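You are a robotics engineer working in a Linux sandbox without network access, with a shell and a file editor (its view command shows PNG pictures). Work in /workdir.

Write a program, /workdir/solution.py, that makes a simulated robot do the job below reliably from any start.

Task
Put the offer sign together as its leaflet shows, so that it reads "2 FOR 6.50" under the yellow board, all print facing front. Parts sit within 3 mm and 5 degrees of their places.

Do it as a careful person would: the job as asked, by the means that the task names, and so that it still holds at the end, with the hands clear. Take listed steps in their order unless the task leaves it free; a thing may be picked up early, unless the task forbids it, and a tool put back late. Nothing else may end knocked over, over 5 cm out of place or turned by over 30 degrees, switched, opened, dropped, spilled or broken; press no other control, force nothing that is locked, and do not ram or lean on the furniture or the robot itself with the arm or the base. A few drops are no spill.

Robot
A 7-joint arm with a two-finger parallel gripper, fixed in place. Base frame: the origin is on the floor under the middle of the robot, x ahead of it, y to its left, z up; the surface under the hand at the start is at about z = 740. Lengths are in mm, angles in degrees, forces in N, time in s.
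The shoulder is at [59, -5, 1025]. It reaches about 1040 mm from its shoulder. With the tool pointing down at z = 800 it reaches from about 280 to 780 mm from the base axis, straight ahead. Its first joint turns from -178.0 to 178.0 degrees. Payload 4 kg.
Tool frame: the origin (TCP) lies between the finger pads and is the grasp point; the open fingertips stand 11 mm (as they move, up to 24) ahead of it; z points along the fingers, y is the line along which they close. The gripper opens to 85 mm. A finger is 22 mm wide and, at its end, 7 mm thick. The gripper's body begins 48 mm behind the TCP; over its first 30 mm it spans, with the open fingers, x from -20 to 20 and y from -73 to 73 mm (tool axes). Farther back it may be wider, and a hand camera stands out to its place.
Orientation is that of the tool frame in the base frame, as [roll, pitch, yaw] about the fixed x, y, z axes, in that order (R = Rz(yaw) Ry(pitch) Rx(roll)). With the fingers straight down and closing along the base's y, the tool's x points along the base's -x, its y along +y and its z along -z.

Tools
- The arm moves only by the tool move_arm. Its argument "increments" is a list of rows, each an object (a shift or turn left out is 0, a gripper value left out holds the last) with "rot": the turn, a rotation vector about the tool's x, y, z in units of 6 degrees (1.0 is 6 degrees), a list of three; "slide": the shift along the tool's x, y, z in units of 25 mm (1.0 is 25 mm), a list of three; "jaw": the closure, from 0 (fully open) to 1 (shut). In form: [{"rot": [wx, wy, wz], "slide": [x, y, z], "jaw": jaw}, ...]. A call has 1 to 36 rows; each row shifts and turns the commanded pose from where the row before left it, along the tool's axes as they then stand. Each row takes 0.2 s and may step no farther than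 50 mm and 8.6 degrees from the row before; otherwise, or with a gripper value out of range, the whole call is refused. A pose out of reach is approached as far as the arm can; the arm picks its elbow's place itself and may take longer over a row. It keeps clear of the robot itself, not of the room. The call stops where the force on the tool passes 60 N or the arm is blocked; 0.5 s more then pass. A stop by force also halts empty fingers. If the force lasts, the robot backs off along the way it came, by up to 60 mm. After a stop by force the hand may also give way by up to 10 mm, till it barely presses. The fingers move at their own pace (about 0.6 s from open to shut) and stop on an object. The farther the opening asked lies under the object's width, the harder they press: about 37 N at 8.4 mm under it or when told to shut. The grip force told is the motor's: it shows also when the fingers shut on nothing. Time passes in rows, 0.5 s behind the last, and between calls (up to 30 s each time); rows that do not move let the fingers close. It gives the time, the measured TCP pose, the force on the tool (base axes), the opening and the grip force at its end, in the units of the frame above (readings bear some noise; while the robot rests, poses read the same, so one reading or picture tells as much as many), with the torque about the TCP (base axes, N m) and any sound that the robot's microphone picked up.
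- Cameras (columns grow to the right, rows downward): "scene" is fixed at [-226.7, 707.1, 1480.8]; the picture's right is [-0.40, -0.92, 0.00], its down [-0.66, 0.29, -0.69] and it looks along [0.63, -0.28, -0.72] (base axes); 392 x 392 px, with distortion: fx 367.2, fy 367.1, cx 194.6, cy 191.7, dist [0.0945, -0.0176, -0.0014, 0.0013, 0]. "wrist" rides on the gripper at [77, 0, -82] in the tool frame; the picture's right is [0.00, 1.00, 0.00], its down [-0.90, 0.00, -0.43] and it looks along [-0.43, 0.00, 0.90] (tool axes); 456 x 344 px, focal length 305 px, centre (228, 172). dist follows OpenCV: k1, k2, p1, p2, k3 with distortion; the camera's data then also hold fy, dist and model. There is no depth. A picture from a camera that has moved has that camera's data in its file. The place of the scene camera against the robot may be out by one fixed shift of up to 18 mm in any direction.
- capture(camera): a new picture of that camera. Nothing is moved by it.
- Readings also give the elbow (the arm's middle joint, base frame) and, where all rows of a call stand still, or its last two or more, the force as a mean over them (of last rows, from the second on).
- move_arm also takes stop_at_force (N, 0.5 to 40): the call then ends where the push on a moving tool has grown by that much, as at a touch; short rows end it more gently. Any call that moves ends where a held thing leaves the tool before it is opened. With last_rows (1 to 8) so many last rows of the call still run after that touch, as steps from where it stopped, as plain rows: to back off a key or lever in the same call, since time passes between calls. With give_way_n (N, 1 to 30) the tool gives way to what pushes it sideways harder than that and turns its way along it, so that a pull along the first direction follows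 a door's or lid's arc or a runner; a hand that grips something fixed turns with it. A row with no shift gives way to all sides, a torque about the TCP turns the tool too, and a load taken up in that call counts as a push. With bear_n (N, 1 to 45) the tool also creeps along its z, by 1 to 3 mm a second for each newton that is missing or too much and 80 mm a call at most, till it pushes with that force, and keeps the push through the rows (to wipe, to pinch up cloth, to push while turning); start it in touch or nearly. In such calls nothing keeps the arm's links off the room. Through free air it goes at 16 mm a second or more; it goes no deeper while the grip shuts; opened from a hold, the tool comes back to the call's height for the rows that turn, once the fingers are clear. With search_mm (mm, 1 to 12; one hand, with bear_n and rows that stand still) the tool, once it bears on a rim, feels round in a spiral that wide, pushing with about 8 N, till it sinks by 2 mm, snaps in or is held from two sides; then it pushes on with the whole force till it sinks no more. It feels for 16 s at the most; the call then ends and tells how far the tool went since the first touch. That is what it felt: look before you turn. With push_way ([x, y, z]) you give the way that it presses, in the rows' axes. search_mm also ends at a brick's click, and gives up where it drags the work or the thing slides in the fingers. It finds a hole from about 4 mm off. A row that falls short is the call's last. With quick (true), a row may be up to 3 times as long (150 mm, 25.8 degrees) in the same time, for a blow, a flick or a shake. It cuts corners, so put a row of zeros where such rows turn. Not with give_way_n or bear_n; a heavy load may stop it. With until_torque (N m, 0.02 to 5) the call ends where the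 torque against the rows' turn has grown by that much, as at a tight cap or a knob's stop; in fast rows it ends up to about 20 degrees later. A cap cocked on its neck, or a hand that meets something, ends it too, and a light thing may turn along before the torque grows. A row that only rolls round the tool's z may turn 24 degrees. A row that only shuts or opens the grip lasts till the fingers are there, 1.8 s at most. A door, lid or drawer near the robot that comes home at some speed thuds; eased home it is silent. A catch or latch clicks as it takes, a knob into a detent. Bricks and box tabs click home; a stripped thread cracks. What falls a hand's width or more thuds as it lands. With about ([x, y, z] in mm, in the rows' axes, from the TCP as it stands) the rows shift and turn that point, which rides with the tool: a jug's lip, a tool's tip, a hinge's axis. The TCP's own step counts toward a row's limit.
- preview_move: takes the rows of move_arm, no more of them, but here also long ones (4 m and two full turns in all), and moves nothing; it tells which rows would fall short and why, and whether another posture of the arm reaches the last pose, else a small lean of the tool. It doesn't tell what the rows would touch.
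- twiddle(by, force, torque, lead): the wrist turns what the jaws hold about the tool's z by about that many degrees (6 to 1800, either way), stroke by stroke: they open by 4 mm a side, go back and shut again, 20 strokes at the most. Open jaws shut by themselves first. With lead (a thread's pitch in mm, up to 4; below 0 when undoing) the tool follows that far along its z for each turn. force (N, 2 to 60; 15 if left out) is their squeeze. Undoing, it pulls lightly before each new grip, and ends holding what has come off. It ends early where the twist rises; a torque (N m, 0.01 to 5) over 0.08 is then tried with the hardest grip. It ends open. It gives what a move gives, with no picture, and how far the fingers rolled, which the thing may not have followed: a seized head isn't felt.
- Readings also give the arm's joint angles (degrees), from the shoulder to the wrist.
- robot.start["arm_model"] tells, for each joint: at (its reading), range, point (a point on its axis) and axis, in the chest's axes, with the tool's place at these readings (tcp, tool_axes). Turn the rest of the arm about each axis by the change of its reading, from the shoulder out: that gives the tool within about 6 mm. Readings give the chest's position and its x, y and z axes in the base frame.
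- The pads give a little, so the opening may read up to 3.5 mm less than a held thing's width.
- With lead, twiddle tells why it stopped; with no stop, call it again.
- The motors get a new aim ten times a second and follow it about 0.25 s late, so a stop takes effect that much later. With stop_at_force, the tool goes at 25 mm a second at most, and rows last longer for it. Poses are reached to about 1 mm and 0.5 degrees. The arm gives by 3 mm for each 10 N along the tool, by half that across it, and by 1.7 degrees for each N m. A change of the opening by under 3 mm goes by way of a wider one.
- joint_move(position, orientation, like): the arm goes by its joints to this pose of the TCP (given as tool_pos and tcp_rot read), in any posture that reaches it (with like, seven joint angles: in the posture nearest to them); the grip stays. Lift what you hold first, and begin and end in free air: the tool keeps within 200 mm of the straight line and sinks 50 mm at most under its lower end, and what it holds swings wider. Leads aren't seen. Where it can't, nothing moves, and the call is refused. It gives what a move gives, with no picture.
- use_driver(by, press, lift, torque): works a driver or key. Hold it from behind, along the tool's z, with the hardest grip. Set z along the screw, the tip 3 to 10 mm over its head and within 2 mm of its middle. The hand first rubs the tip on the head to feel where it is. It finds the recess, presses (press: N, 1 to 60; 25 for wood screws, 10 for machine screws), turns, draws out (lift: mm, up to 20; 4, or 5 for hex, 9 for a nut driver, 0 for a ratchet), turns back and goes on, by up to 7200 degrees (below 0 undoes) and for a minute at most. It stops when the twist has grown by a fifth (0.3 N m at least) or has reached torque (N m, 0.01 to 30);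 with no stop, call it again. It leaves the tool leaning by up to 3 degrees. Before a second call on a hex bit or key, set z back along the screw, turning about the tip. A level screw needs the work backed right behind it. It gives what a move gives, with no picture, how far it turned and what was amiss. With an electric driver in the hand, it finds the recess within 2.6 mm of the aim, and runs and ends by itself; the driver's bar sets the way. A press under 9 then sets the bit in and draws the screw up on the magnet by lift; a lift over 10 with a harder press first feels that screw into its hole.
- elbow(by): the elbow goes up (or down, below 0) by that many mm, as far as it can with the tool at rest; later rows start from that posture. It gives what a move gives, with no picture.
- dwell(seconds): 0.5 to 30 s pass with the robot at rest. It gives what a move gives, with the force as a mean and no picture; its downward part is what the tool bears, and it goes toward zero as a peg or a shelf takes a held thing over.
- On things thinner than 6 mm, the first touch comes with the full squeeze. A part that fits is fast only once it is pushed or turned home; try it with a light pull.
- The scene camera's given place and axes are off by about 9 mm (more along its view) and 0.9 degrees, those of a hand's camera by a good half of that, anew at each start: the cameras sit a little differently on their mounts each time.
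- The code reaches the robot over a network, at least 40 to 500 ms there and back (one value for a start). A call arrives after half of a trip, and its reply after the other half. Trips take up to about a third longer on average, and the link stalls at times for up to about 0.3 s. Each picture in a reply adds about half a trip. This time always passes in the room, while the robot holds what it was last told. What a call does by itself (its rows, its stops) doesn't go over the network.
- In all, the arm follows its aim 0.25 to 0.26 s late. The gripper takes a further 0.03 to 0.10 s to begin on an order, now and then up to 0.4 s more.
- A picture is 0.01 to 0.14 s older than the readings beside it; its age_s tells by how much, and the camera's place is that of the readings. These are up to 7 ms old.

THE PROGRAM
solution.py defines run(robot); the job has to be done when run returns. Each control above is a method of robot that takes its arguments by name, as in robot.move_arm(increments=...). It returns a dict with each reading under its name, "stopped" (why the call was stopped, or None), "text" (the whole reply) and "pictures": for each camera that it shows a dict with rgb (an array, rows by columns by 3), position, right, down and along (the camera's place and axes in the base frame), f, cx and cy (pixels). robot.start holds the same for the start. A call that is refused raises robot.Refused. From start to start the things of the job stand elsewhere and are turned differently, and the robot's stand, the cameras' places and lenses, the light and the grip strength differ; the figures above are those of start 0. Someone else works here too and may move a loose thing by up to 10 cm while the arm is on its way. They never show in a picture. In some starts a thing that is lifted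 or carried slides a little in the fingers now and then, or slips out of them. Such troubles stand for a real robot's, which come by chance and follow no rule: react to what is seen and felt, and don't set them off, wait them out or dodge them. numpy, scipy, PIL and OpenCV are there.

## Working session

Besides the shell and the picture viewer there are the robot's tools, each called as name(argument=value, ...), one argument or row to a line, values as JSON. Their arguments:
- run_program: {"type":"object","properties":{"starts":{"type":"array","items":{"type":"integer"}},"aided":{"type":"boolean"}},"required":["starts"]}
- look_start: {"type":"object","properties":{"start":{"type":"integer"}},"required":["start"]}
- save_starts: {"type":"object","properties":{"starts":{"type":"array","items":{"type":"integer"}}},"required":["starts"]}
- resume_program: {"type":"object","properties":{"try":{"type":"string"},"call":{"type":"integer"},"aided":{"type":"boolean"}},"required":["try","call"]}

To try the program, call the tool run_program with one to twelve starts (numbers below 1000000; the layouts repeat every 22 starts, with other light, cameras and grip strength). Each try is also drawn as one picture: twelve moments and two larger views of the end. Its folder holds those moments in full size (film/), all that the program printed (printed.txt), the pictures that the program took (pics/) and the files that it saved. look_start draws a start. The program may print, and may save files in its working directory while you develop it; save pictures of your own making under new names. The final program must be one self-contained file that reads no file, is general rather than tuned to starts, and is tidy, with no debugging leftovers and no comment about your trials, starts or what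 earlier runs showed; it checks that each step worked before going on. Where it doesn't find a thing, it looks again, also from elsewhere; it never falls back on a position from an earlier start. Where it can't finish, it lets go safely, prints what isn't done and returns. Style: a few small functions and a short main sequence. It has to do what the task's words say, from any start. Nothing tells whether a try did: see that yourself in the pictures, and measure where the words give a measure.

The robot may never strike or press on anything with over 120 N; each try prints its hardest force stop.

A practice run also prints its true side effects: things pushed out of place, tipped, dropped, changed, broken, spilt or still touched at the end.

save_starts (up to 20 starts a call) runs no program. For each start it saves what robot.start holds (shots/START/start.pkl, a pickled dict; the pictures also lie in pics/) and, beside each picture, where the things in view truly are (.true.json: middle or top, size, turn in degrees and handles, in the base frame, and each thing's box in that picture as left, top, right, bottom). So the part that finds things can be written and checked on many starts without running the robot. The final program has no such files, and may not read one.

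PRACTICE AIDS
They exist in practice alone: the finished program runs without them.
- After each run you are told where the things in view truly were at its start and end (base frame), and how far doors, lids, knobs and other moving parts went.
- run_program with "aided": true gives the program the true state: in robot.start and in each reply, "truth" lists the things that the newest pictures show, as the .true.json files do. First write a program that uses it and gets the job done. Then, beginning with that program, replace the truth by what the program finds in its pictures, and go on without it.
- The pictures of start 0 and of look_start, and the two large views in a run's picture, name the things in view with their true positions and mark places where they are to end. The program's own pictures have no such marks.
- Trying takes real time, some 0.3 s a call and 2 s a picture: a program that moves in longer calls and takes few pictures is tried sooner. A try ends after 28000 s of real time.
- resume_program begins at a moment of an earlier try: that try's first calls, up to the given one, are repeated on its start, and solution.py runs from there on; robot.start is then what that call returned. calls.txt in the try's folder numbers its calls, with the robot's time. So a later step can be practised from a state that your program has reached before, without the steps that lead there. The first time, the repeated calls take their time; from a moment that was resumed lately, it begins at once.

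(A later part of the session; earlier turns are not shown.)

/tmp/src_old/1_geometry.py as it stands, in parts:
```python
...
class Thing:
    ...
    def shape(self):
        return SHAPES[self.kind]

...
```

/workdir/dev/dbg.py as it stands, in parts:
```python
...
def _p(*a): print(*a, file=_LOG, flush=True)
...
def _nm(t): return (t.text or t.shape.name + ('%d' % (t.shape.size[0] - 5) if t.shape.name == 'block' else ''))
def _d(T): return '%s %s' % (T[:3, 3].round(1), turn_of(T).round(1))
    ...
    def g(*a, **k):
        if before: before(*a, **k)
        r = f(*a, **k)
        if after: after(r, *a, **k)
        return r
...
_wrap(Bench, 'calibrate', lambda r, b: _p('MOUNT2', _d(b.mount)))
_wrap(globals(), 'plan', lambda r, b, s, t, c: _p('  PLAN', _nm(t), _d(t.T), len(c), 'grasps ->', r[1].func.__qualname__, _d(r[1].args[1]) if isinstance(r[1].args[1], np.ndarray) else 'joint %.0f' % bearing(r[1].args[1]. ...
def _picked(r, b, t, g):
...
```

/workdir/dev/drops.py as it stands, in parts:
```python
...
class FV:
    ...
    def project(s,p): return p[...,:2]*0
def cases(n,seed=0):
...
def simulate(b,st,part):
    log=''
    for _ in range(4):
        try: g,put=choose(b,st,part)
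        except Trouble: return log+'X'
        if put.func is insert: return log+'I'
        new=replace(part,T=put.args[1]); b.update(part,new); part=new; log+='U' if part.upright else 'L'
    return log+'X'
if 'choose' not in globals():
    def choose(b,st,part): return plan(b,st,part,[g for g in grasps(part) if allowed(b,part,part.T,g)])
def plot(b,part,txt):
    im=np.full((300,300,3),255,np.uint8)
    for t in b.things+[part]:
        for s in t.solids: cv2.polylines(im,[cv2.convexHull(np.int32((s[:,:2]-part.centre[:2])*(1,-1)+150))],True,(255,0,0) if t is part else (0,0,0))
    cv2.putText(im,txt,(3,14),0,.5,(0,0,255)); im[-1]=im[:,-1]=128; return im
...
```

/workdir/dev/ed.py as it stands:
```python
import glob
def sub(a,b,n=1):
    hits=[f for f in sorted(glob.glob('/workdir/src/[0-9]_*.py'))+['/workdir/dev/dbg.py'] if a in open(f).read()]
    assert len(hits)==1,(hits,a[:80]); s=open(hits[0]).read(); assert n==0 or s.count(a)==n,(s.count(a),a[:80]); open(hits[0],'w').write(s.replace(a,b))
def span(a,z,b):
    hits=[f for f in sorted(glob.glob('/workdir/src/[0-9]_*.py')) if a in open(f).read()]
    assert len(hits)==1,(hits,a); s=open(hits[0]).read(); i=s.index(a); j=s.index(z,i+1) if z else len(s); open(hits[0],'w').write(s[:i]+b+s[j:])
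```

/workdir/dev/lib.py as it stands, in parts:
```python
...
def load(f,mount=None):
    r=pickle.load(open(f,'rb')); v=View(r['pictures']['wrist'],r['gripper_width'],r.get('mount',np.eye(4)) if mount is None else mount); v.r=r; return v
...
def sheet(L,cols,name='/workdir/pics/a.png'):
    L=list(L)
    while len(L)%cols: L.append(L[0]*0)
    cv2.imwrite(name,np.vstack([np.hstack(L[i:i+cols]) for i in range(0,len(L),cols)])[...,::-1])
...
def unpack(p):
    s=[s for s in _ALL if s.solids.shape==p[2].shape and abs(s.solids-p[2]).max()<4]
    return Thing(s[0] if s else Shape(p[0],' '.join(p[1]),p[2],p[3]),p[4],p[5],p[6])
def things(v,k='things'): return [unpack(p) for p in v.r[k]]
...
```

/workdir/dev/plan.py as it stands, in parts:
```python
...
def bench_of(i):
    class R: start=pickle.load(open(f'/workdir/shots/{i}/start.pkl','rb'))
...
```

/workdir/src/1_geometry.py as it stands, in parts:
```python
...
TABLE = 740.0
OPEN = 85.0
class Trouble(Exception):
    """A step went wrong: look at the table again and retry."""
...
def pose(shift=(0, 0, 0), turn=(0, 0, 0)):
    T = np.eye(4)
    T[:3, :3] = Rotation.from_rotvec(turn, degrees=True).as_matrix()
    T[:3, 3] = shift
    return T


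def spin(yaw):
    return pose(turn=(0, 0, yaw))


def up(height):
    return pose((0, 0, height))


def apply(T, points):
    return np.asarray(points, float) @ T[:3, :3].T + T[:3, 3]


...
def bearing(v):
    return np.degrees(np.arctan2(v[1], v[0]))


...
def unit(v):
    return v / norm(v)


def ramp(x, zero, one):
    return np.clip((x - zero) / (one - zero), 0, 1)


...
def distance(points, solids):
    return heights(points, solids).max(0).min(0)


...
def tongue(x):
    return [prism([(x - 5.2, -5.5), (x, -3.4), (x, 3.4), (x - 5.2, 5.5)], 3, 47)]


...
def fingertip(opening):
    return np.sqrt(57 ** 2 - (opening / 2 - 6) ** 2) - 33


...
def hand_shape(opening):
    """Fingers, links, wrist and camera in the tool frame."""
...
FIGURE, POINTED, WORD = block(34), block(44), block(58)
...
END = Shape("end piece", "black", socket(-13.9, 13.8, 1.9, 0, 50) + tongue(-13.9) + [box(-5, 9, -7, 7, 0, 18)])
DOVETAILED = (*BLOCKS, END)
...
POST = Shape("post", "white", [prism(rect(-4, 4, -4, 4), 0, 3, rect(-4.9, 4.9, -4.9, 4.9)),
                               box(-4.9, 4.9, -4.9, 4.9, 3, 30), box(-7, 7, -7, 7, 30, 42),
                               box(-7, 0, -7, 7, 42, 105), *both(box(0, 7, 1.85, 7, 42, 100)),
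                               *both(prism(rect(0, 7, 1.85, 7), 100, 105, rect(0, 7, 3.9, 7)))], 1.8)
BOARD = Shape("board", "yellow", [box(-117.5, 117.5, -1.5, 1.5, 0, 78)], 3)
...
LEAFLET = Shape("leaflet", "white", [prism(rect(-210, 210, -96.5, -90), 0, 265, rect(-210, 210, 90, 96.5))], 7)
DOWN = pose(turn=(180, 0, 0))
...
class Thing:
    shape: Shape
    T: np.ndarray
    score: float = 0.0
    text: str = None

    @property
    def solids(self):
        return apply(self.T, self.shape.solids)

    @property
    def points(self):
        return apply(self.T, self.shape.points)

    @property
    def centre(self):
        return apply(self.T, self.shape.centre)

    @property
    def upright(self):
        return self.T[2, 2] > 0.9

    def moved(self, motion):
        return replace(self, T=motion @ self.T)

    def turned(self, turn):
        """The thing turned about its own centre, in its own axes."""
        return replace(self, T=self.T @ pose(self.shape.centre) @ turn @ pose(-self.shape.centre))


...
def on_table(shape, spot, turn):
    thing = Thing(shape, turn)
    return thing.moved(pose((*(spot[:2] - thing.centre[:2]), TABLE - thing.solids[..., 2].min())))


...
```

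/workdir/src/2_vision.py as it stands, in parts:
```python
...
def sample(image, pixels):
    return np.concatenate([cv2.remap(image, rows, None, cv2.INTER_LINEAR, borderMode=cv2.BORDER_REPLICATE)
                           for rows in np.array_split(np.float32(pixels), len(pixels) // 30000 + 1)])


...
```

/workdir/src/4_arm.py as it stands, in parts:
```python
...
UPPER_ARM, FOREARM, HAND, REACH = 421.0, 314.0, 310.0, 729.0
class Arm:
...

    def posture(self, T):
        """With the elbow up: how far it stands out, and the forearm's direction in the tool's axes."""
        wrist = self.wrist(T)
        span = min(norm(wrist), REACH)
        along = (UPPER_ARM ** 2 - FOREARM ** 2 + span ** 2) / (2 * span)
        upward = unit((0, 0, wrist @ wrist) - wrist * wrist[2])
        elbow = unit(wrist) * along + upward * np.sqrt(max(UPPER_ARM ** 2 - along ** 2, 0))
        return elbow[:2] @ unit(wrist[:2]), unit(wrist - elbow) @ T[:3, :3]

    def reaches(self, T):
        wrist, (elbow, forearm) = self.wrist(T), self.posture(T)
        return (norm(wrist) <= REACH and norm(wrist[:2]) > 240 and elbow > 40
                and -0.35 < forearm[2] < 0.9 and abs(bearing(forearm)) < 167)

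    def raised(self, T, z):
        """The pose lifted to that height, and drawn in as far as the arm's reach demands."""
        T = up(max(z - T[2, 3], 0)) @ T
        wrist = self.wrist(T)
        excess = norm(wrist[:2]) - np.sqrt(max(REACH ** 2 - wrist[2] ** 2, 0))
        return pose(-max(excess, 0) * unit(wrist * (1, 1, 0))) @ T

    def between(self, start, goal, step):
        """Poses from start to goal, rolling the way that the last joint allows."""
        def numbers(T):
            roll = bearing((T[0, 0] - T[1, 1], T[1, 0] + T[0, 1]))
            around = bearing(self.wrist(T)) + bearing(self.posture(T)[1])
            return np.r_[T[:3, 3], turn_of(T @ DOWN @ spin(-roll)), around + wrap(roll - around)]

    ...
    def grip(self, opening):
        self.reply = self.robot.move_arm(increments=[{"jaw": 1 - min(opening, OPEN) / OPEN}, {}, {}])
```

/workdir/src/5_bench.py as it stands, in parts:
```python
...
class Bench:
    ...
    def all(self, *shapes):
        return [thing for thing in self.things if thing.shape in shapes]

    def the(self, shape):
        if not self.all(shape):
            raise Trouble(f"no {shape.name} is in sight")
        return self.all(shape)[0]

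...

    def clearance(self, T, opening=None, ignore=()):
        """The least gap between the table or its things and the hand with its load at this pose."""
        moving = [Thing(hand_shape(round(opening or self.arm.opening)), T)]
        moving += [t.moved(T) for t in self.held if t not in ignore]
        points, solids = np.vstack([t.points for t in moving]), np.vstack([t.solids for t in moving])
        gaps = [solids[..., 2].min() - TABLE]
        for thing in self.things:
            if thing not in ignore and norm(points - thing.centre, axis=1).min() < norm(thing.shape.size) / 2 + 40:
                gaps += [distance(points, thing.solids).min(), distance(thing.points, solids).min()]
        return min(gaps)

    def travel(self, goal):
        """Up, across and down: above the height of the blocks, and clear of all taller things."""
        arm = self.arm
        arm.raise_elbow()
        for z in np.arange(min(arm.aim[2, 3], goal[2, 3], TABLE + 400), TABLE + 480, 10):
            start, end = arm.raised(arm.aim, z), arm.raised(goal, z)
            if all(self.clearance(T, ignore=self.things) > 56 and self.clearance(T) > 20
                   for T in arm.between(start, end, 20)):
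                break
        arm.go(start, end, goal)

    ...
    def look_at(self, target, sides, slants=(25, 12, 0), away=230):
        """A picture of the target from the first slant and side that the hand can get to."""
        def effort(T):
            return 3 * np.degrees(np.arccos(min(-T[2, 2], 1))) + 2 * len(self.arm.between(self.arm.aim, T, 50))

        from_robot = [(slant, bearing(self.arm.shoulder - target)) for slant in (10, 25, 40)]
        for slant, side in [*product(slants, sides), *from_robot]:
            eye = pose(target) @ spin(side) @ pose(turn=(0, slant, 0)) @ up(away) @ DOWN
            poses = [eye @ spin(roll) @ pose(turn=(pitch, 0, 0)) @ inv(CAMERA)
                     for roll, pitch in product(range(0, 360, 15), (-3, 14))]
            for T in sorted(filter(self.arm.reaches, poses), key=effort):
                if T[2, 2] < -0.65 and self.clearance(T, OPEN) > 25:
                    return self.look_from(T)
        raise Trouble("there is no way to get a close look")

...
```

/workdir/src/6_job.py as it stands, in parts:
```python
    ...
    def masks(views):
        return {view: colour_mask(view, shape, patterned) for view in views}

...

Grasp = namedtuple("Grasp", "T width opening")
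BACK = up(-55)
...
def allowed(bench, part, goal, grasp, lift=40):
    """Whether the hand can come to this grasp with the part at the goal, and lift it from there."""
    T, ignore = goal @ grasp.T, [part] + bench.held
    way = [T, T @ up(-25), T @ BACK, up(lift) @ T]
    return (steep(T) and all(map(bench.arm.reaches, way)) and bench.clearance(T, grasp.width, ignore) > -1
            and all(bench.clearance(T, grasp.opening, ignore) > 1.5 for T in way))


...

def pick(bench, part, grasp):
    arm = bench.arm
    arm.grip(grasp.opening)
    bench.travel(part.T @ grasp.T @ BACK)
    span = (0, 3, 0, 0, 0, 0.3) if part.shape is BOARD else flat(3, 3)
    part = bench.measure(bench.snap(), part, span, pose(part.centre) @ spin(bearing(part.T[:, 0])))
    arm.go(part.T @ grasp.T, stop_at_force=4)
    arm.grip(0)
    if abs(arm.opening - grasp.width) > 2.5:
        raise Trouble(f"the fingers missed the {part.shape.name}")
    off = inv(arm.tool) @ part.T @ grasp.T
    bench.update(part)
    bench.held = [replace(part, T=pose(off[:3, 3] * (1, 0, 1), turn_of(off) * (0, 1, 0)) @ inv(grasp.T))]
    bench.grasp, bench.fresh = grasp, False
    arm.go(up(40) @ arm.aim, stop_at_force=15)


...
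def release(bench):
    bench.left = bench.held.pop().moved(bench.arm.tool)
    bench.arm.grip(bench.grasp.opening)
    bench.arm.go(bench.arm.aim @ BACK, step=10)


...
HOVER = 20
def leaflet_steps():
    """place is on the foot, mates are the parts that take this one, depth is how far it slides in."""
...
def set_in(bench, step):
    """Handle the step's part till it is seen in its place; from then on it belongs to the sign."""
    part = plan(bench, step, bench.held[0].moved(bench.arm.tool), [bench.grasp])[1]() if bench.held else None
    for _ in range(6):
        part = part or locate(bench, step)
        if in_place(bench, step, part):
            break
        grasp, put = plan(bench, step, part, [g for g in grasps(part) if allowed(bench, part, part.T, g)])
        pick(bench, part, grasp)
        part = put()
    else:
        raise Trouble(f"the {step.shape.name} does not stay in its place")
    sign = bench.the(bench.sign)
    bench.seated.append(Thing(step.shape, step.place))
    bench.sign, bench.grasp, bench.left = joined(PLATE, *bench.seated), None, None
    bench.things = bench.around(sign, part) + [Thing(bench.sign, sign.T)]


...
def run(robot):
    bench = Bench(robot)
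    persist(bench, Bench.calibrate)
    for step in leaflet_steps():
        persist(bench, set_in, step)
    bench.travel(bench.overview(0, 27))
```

View /workdir/pics/a.png

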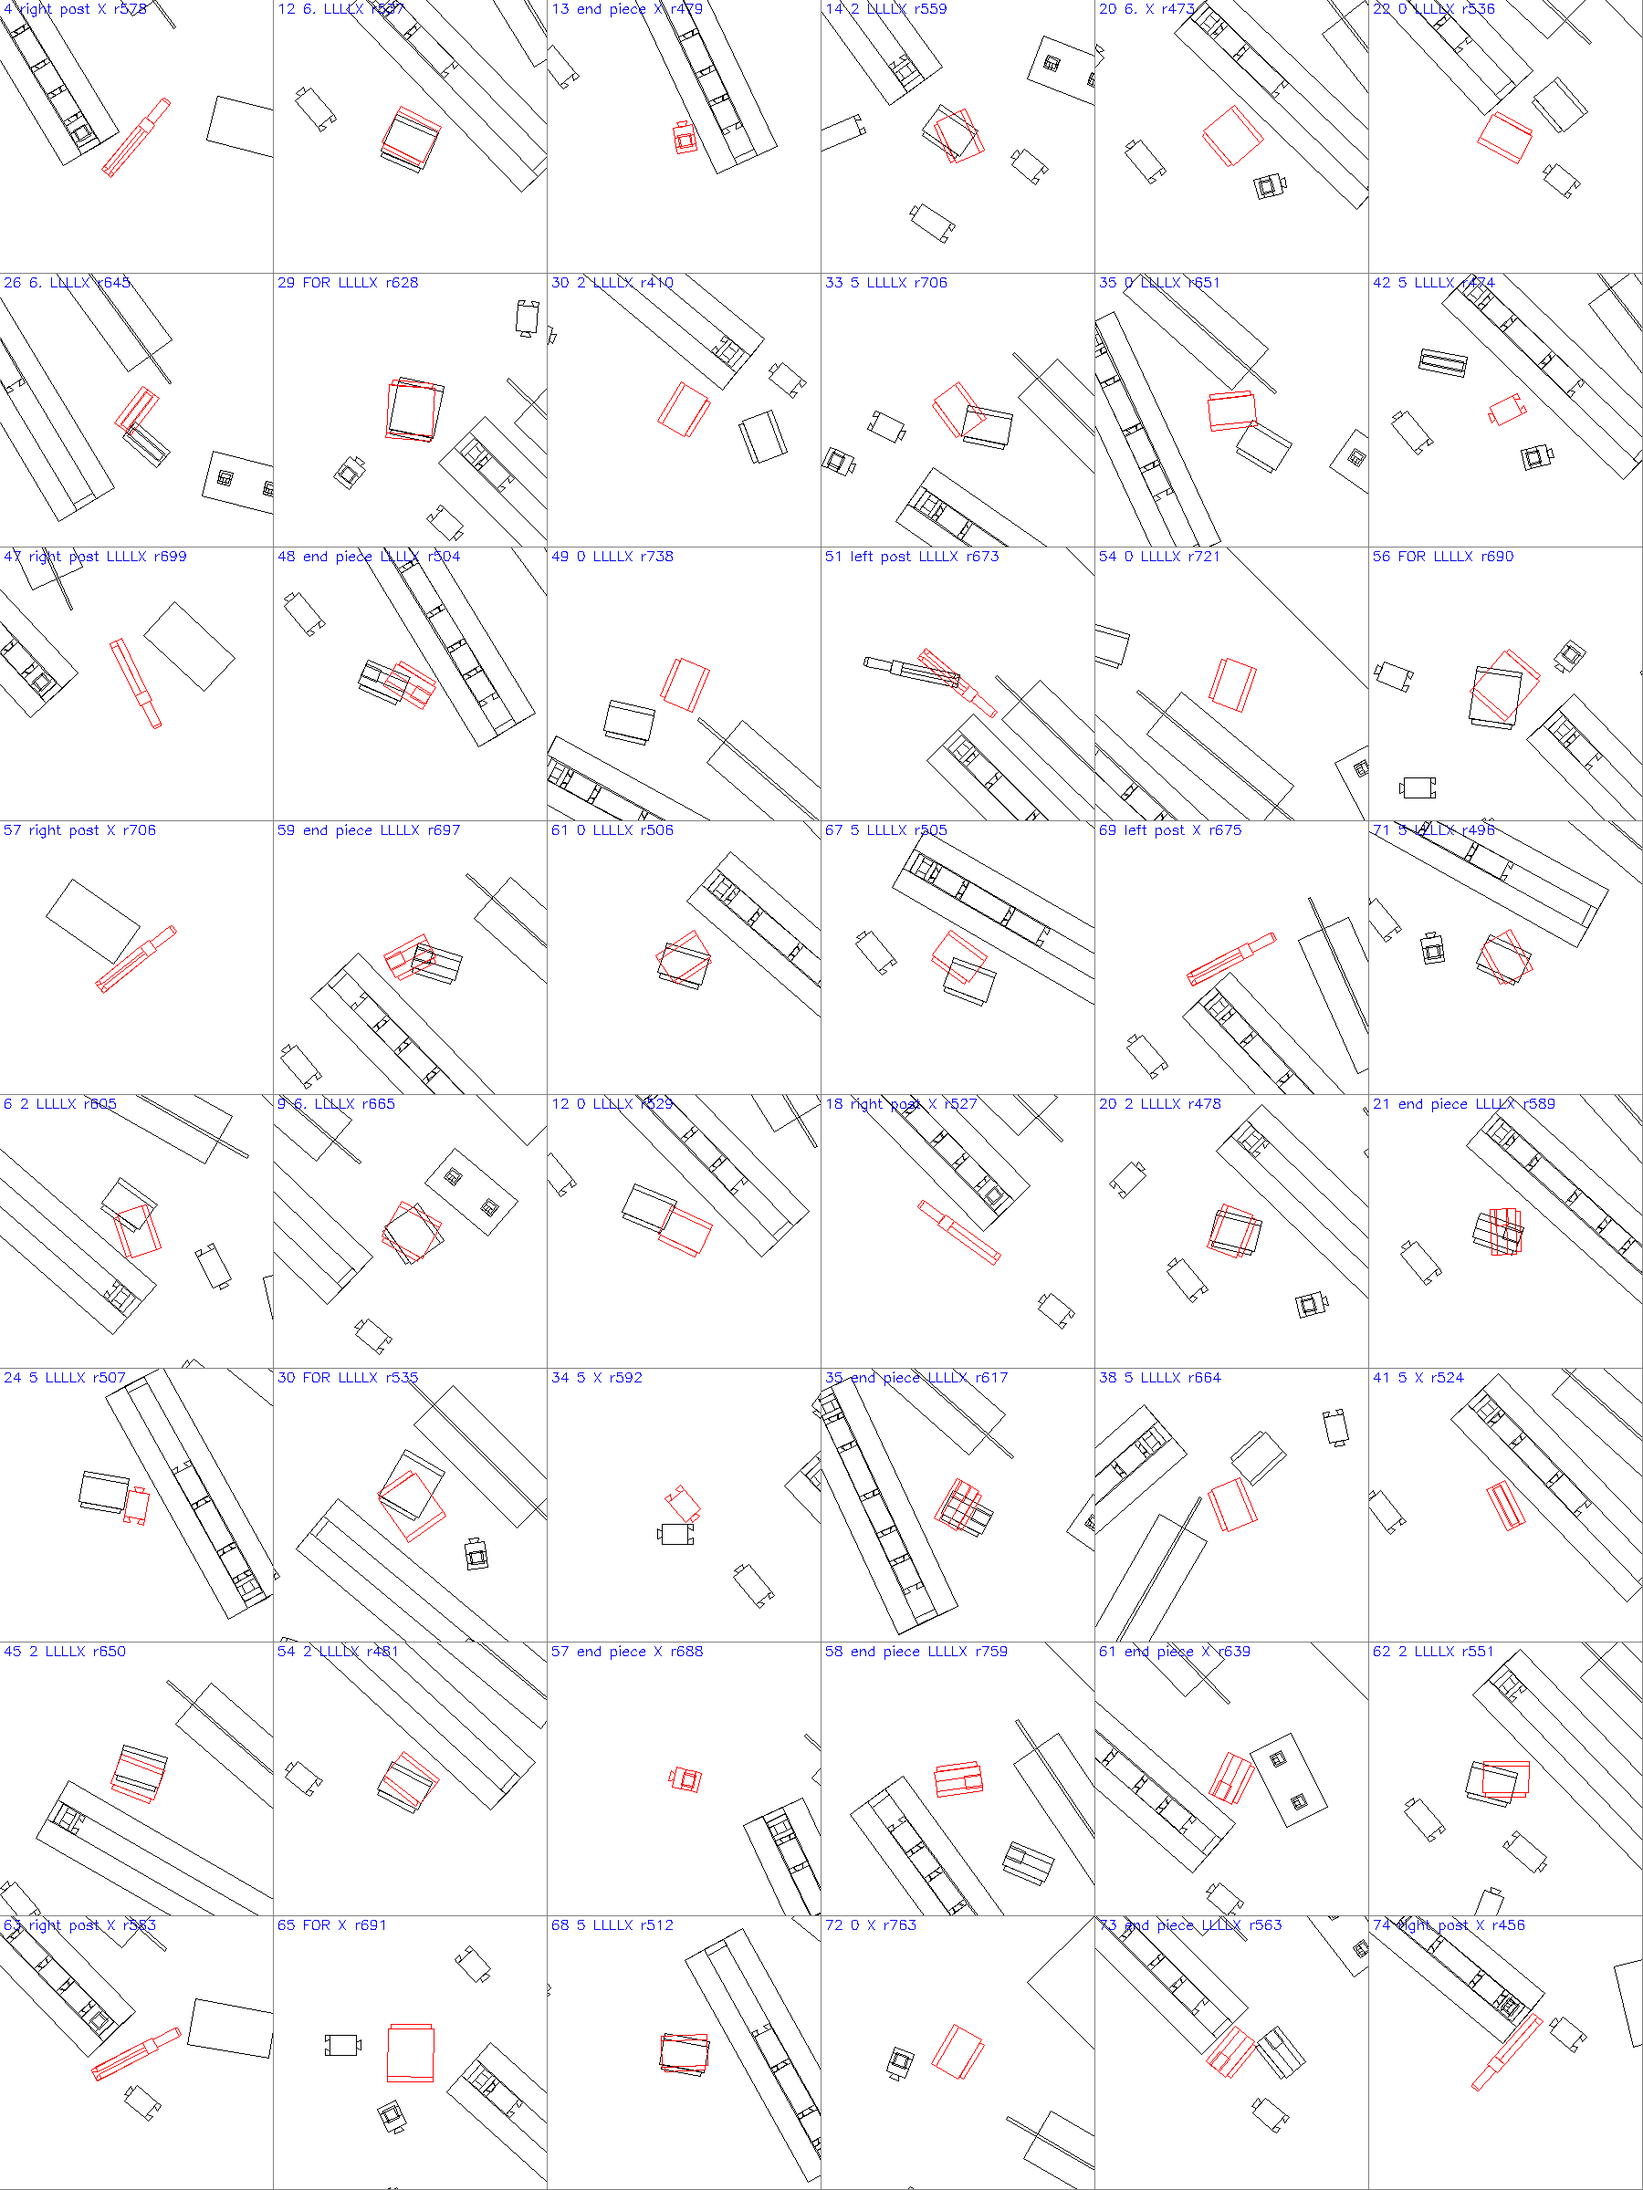

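```bash
cd /workdir; cp -r src bak/src_018; cat > /tmp/e.py <<'E'
exec(open('dev/ed.py').read())
span('''    def clearance(self, T''','''    def travel(''','''    def loaded_hand(self, T):
        return [hand_at(T, self.arm.opening)] + [part.moved(T) for part in self.held]

    def clearance(self, moving, ignore=None):
        """The least gap, up to 40 mm, between the moving things and those on the table."""
        points, solids = np.vstack([t.points for t in moving]), np.vstack([t.solids for t in moving])
        gaps = [40]
        for thing in self.things:
            near = (abs(apply(inv(thing.T), points) - thing.shape.centre) < thing.shape.size / 2 + 45).all(1)
            if near.any() and thing is not ignore:
                gaps += [distance(points[near], thing.solids).min(), distance(thing.points[::2], solids).min()]
        return min(gaps)

''')
sub('''            if all(self.clearance(T, ignore=self.things) > 56 and self.clearance(T) > 20
                   for T in arm.between(start, end, 20)):''','''            if all(min(t.height for t in moving) > 56 and self.clearance(moving) > 20
                   for moving in map(self.loaded_hand, arm.between(start, end, 20))):''')
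sub('''                if T[2, 2] < -0.65 and self.clearance(T, OPEN) > 25:''','''                if T[2, 2] < -0.65 and min(hand_at(T).height, self.clearance([hand_at(T)])) > 25:''')
sub('''    @property
    def upright(self):''','''    @property
    def height(self):
        return self.solids[..., 2].min() - TABLE

    @property
    def upright(self):''')
sub('''TABLE - thing.solids[..., 2].min())))
''','''-thing.height)))


def hand_at(T, opening=OPEN):
    return Thing(hand_shape(round(min(opening, OPEN))), T)
''')
span('''    def posture(self, T)''','''    def raised(''','''    def posture(self, T):
        """With the elbow up: how far it stands out, and the forearm's direction."""
        wrist = self.wrist(T)
        span = min(norm(wrist), REACH)
        along = (UPPER_ARM ** 2 - FOREARM ** 2 + span ** 2) / (2 * span)
        upward = unit((0, 0, wrist @ wrist) - wrist * wrist[2])
        elbow = unit(wrist) * along + upward * np.sqrt(max(UPPER_ARM ** 2 - along ** 2, 0))
        return elbow[:2] @ unit(wrist[:2]), unit(wrist - elbow)

    def reaches(self, T):
        """Whether the pose is within the joints' ranges, with the wrist bent down or sideways."""
        wrist, (elbow, forearm) = self.wrist(T), self.posture(T)
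        x, y = unit(wrist[:2])
        bend = T[:3, 2] @ np.c_[(x * forearm[2], y * forearm[2], -forearm[:2] @ (x, y)), (-y, x, 0), forearm]
        return (norm(wrist) <= REACH and norm(wrist[:2]) > 240 and elbow > 40 and -0.35 < bend[2] < 0.9
                and abs(bearing(bend)) < 125 and abs(bearing(forearm @ T[:3, :3])) < 167)

''')
sub('''bearing(self.posture(T)[1])''','''bearing(self.posture(T)[1] @ T[:3, :3])''')
span('''Grasp = namedtuple''','''def pick(''','''Grasp = namedtuple("Grasp", "T width cost")
BACK = up(-55)
SIDES = [spin(180), pose(), spin(90), spin(270), pose(turn=(90, 0, 0)), pose(turn=(-90, 0, 0))]


@lru_cache(None)
def grasps(shape):
    """Tool poses in the part's axes. The first is from its top, with the camera over its tongue."""
    levels = [shape.size[2] - 24] + [50, 95, 15] * (shape is POST)
    found = []
    for level, side, lean, depth in product(levels, SIDES, [*range(0, 360, 15), -9, 9], (6, 1, -3)):
        across = abs(side[:3, 1]) > 0.5
        width = 9.8 if level < 20 else shape.size[across][0]
        if shape.size[across] < OPEN:
            T = (pose(np.where(across, shape.centre, (0, 0, level))) @ side @ DOWN @ pose(turn=(0, lean, 0))
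                 @ up(depth - fingertip(width)))
            if distance(shape.points, hand_at(T, width).solids[4:]).min() > 0:
                found.append(Grasp(T, width, 1 + (6 - depth) / 10 + 0.3 * (not across[1]) + levels.index(level) / 3))
    return found


def gap_at(bench, part, T, opening, lift=40):
    """The hand's clearance as it comes to this pose and lifts the part from there."""
    return bench.clearance([hand_at(T, opening) for T in (T, T @ up(-28), up(lift) @ T)], part)


def strain(bench, part, where, grasp, lift=40):
    """How awkward the grasp is with the part at this pose; infinite where it cannot be done."""
    T = where @ grasp.T
    if (T[2, 2] > -0.45 or hand_at(T, grasp.width).height < 1.2
            or not all(map(bench.arm.reaches, (T, T @ BACK, up(lift) @ T)))):
        return np.inf
    gap = gap_at(bench, part, T, grasp.width + 9, lift)
    return grasp.cost + 6 * (1 + T[2, 2]) + ramp(gap, 12, 0) if gap > 1.5 else np.inf


def free_spots(bench, part):
    """A few roomy, bare places amid the things seen on the table, and so away from its edge."""
    area = cv2.convexHull(np.float32(np.vstack(bench.area)))
    others = np.vstack([thing.points[:, :2] for thing in bench.things if thing is not part])
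    patch = np.mgrid[-4:5, -4:5, :1].reshape(3, -1).T
    patch = patch[norm(patch, axis=1) < 4.2] * (part.shape.size.max() / 8 + 2)
    rated, spots = [], []
    for turn, radius in product(range(-45, 46, 3), range(400, 661, 20)):
        spot = apply(bench.ahead @ spin(turn), (radius, 0, 0))
        margin, room = cv2.pointPolygonTest(area, tuple(spot[:2]), True), norm(others - spot[:2], axis=1).min()
        bare, seen = np.sum([[sample(mask, view.project(spot + patch)[None]).sum()
                              for mask in (view.masks["table"], view.free)] for view in bench.views], 0)
        if margin > 10 and bare > 0.8 * seen and room > patch.max() + 5:
            rated.append((min(room, 100) + min(margin, 60) / 2 - norm(spot - part.centre) / 20, tuple(spot)))
    for _, spot in sorted(rated, reverse=True):
        if all(norm(other - spot) > 70 for other in spots):
            spots.append(np.array(spot))
    return spots[:4]


def rests(bench, part, rolls):
    """Poses on the table in which the part stands (roll 0) or lies on its front or back."""
    return [on_table(part.shape, spot, spin(yaw) @ pose(turn=(roll, 0, 0))).T
            for spot, roll, yaw in product(free_spots(bench, part), rolls, range(0, 360, 30))]


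def ways_in(bench, step, part, grasp):
    """Costs and actions of setting the part in with this grasp. Set in turned, it is taken again."""
    if part.shape not in DOVETAILED or np.allclose(grasp.T, grasps(part.shape)[0].T):
        for yaw in {POST: (0, 90, -90, 180), BOARD: (0, 180)}.get(part.shape, [0]):
            place = step.place @ spin(yaw)
            cost = strain(bench, part, bench.the(bench.sign).T @ place, grasp, step.depth + HOVER)
            yield cost + 4 * bool(yaw), partial(insert, bench, step._replace(place=place))


def plan(bench, step, part):
    """A grasp and what to do with it: set the part in, or put it down on the easiest way to that."""
    choice = [bench.grasp] * len(bench.held) + grasps(part.shape)
    first = np.array([(np.inf if n else 0) if bench.held else strain(bench, part, part.T, grasp)
                      for n, grasp in enumerate(choice)])
    ways = [min(ways_in(bench, step, part, grasp), key=lambda way: way[0], default=(np.inf, None))
            for grasp in choice]
    stops = []
    for rolls in [], [0] * (part.shape in DOVETAILED), [90, -90]:
        for goal in rests(bench, part, rolls) if rolls and first.min() < np.inf else ():
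            stops.append((goal, np.array([strain(bench, part, goal, grasp) for grasp in choice])))
        for goal, costs in stops * 2:
            onward = min(costs + [way[0] for way in ways]) + norm(goal[:3] - part.T[:3], axis=0) @ (0.1, 0, 0, 0.002)
            ways = [way if way[0] <= cost else (cost, partial(set_down, bench, goal))
                    for way, cost in zip(ways, costs + onward)]
        total = first + [way[0] for way in ways]
        if total.min() < np.inf:
            return choice[total.argmin()], ways[total.argmin()][1]
    raise Trouble(f"the {part.shape.name} cannot be handled where it is")


''')
sub('''    arm.grip(grasp.opening)
    bench.travel''','''    arm.grip(wide_open(bench, part, part.T @ grasp.T, grasp))
    bench.travel''')
sub('''def pick(bench''','''def wide_open(bench, part, T, grasp):
    """The opening with which to come to this grasp or to leave it."""
    return grasp.width + np.clip(6 + gap_at(bench, part, T, grasp.width + 9), 9, 18)


def pick(bench''')
sub('''    bench.arm.grip(bench.grasp.opening)''','''    bench.arm.grip(wide_open(bench, None, bench.arm.tool, bench.grasp))''')
sub('''plan(bench, step, bench.held[0].moved(bench.arm.tool), [bench.grasp])[1]()''','''plan(bench, step, bench.held[0].moved(bench.arm.tool))[1]()''')
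sub('''plan(bench, step, part, [g for g in grasps(part) if allowed(bench, part, part.T, g)])''','''plan(bench, step, part)''')
sub('''lambda r, b, s, t, c: _p('  PLAN', _nm(t), _d(t.T), len(c), 'grasps ->',''','''lambda r, b, s, t: _p('  PLAN', _nm(t), _d(t.T), 'w%.0f c%.1f tilt %.0f ->' % (r[0].width, r[0].cost, np.degrees(np.arccos(min(1, -(t.T @ r[0].T)[2, 2])))),''')
E
python3 /tmp/e.py; sed -i 's/return plan(b,st,part,\[g for g in grasps(part) if allowed(b,part,part.T,g)\])/return plan(b,st,part)/' dev/drops.py
cat > /tmp/p.py <<'E'
import sys; sys.argv=sys.argv[:1]
exec(open('/workdir/dev/drops.py').read())
import cProfile,pstats
print([len(grasps(s)) for s in (FIGURE,WORD,END,POST,BOARD)])
def f():
    for c,b,st,part in cases(3,0):
        t=time.time(); print(st.name,simulate(b,st,part),time.time()-t,flush=True)
cProfile.run('f()','/tmp/prof') if 0 else 0
pr=cProfile.Profile(); pr.runcall(f); pstats.Stats(pr).sort_stats('cumtime').print_stats(14)
E
timeout 550 python3 /tmp/p.py | cut -c1-150
```

```text
[468, 468, 468, 1012, 144]
left post X 7.497642278671265
end piece UI 5.758924722671509
2 LUI 29.190012454986572
         35200409 function calls (35191533 primitive calls) in 42.689 seconds

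   Ordered by: cumulative time
   List reduced from 280 to 14 due to restriction <14>

   ncalls  tottime  percall  cumtime  percall filename:lineno(function)
        1    0.000    0.000   42.689   42.689 /tmp/p.py:5(f)
        3    0.001    0.000   42.447   14.149 <string>:27(simulate)
        6    0.000    0.000   42.446    7.074 <string>:36(choose)
        6    0.125    0.021   42.446    7.074 /workdir/src/6_job.py:189(plan)
   216877    0.503    0.000   41.822    0.000 /workdir/src/6_job.py:144(strain)
    21642    0.112    0.000   33.679    0.002 /workdir/src/6_job.py:139(gap_at)
    21642    5.021    0.000   32.974    0.002 /workdir/src/5_bench.py:43(clearance)
   116124    0.137    0.000   14.646    0.000 /workdir/src/1_geometry.py:112(distance)
   116124    2.451    0.000   13.454    0.000 /workdir/src/1_geometry.py:106(heights)
   116133    2.210    0.000   10.966    0.000 /workdir/src/1_geometry.py:97(planes)
  1499060    7.798    0.000    7.798    0.000 {method 'reduce' of 'numpy.ufunc' objects}
    32469    0.044    0.000    6.502    0.000 {built-in method builtins.all}
    76298    0.781    0.000    6.454    0.000 /workdir/src/4_arm.py:37(reaches)
   703639    5.154    0.000    5.323    0.000 /workdir/src/1_geometry.py:43(apply)
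```

```bash
cd /workdir; python3 dev/drops.py 66 0 & python3 dev/drops.py 66 1; wait; python3 -c "
import cv2,numpy as np
cv2.imwrite('pics/a.png',np.vstack([cv2.imread('pics/d%d.png'%i) for i in (0,1)]))"
```

```text
Still running in the background as job /tmp/bash_jobs.1000/e8103a22c66f (pid 4153).
```

```bash
cat /tmp/bash_jobs.1000/e8103a22c66f/std*
```

```text
[(('block', 'I'), 2), (('block', 'LUI'), 19), (('block', 'UI'), 18), (('block', 'X'), 2), (('end piece', 'I'), 1), (('end piece', 'LUI'), 10), (('end piece', 'UI'), 2), (('end piece', 'X'), 1), (('post', 'I'), 3), (('post', 'LI'), 2), (('post', 'X'), 6)] 754.8440134525299
[(('block', 'I'), 3), (('block', 'LUI'), 28), (('block', 'UI'), 7), (('block', 'UUI'), 1), (('block', 'X'), 1), (('end piece', 'LUI'), 4), (('end piece', 'UI'), 4), (('post', 'I'), 8), (('post', 'LI'), 3), (('post', 'X'), 7)] 773.1190049648285
```

View /workdir/pics/a.png

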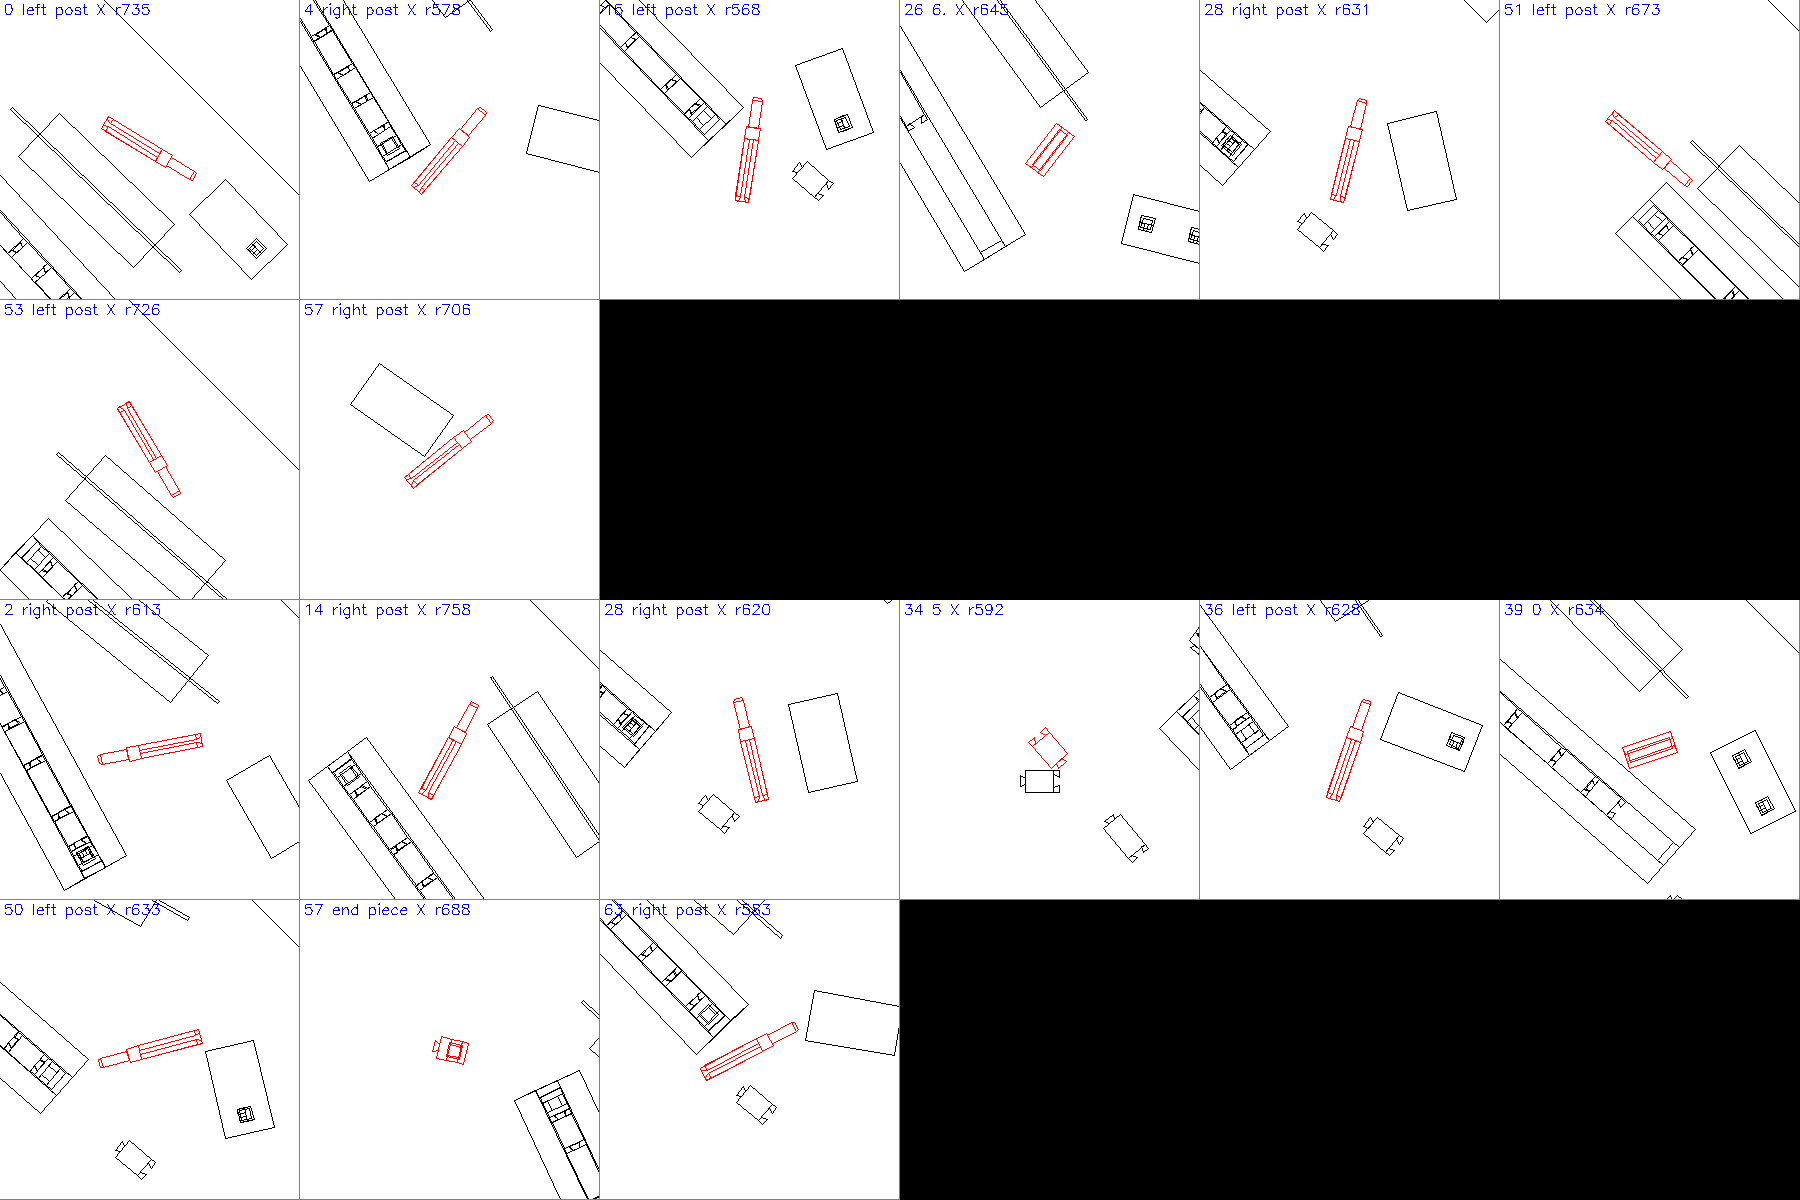

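```bash
cd /workdir; cat > /tmp/e.py <<'E'
exec(open('dev/ed.py').read())
span('''def rests(''','''def ways_in(''','''def rests(bench, part, turns):
    """Poses of the part on the table, tipped by each of these turns."""
    return [on_table(part.shape, spot, spin(yaw) @ pose(turn=turn)).T
            for spot, turn, yaw in product(free_spots(bench, part), turns, range(0, 360, 30))]


''')
sub('''    stops = []
    for rolls in [], [0] * (part.shape in DOVETAILED), [90, -90]:
        for goal in rests(bench, part, rolls) if rolls and first.min() < np.inf else ():''','''    stops, lying = [], [(90, 0, 0), (-90, 0, 0), (0, 90, 0)] + [(0, -90, 0)] * (part.shape is POST)
    for turns in [], [(0, 0, 0)] * (part.shape in DOVETAILED), lying:
        for goal in rests(bench, part, turns) if turns and first.min() < np.inf else ():''')
E
python3 /tmp/e.py
cat > dev/real.py <<'E'
import sys; sys.argv=sys.argv[:1]
exec(open('/workdir/dev/drops.py').read())
def real(R,n,name):
    ns,p,spot,o=pickle.load(open(f'/workdir/runs/{R}/fallen{n:03d}.pkl','rb')); v=load(f'/workdir/runs/{R}/v{n:03d}.pkl')
    b=bench_of(int(R.split('start')[1])%22); b.views=[FV()]; part=unpack(p)
    b.things=[t for t in things(v) if norm(t.centre-part.centre)>25]+[part]; b.sign=[t.shape for t in b.things if t.shape.name=='foot'][0]
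    b.area=[t.points[:,:2] for t in b.things if t.shape is not LEAFLET]
    return b,[s for s in leaflet_steps() if s.name==name][0],part
E
cat > /tmp/p.py <<'E'
exec(open('/workdir/dev/real.py').read())
L=[]
for a in ('018_start201',51,'2'),('018_start203',154,'left post'),('018_start200',76,'FOR'):
    b,st,part=real(*a); L.append(cv2.resize(plot(b,part,''),None,fx=2,fy=2))
    G=[(round(gap_at(b,part,part.T@g.T,g.width+9),1),g.width,all(map(b.arm.reaches,[part.T@g.T]))) for g in grasps(part.shape) if (part.T@g.T)[2,2]<-.45 and hand_at(part.T@g.T,g.width).height>1.2]
    print(sorted(G)[-5:]); print(simulate(b,st,part))
sheet(L,3)
E
python3 /tmp/p.py
```

```text
[(np.float64(-2.3), np.float64(39.2), False), (np.float64(-2.2), np.float64(39.2), False), (np.float64(-2.2), np.float64(39.2), False), (np.float64(-1.2), np.float64(39.2), False), (np.float64(-1.2), np.float64(39.2), False)]
X
[(np.float64(-2.2), np.float64(14.0), True), (np.float64(-0.9), np.float64(14.0), True), (np.float64(-0.9), np.float64(14.0), True), (np.float64(4.0), np.float64(14.0), False), (np.float64(4.0), np.float64(14.0), False)]
X
[(np.float64(11.8), np.float64(50.0), True), (np.float64(12.5), np.float64(50.0), True), (np.float64(12.6), np.float64(50.0), True), (np.float64(15.8), np.float64(50.0), True), (np.float64(15.8), np.float64(50.0), True)]
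LUI
```

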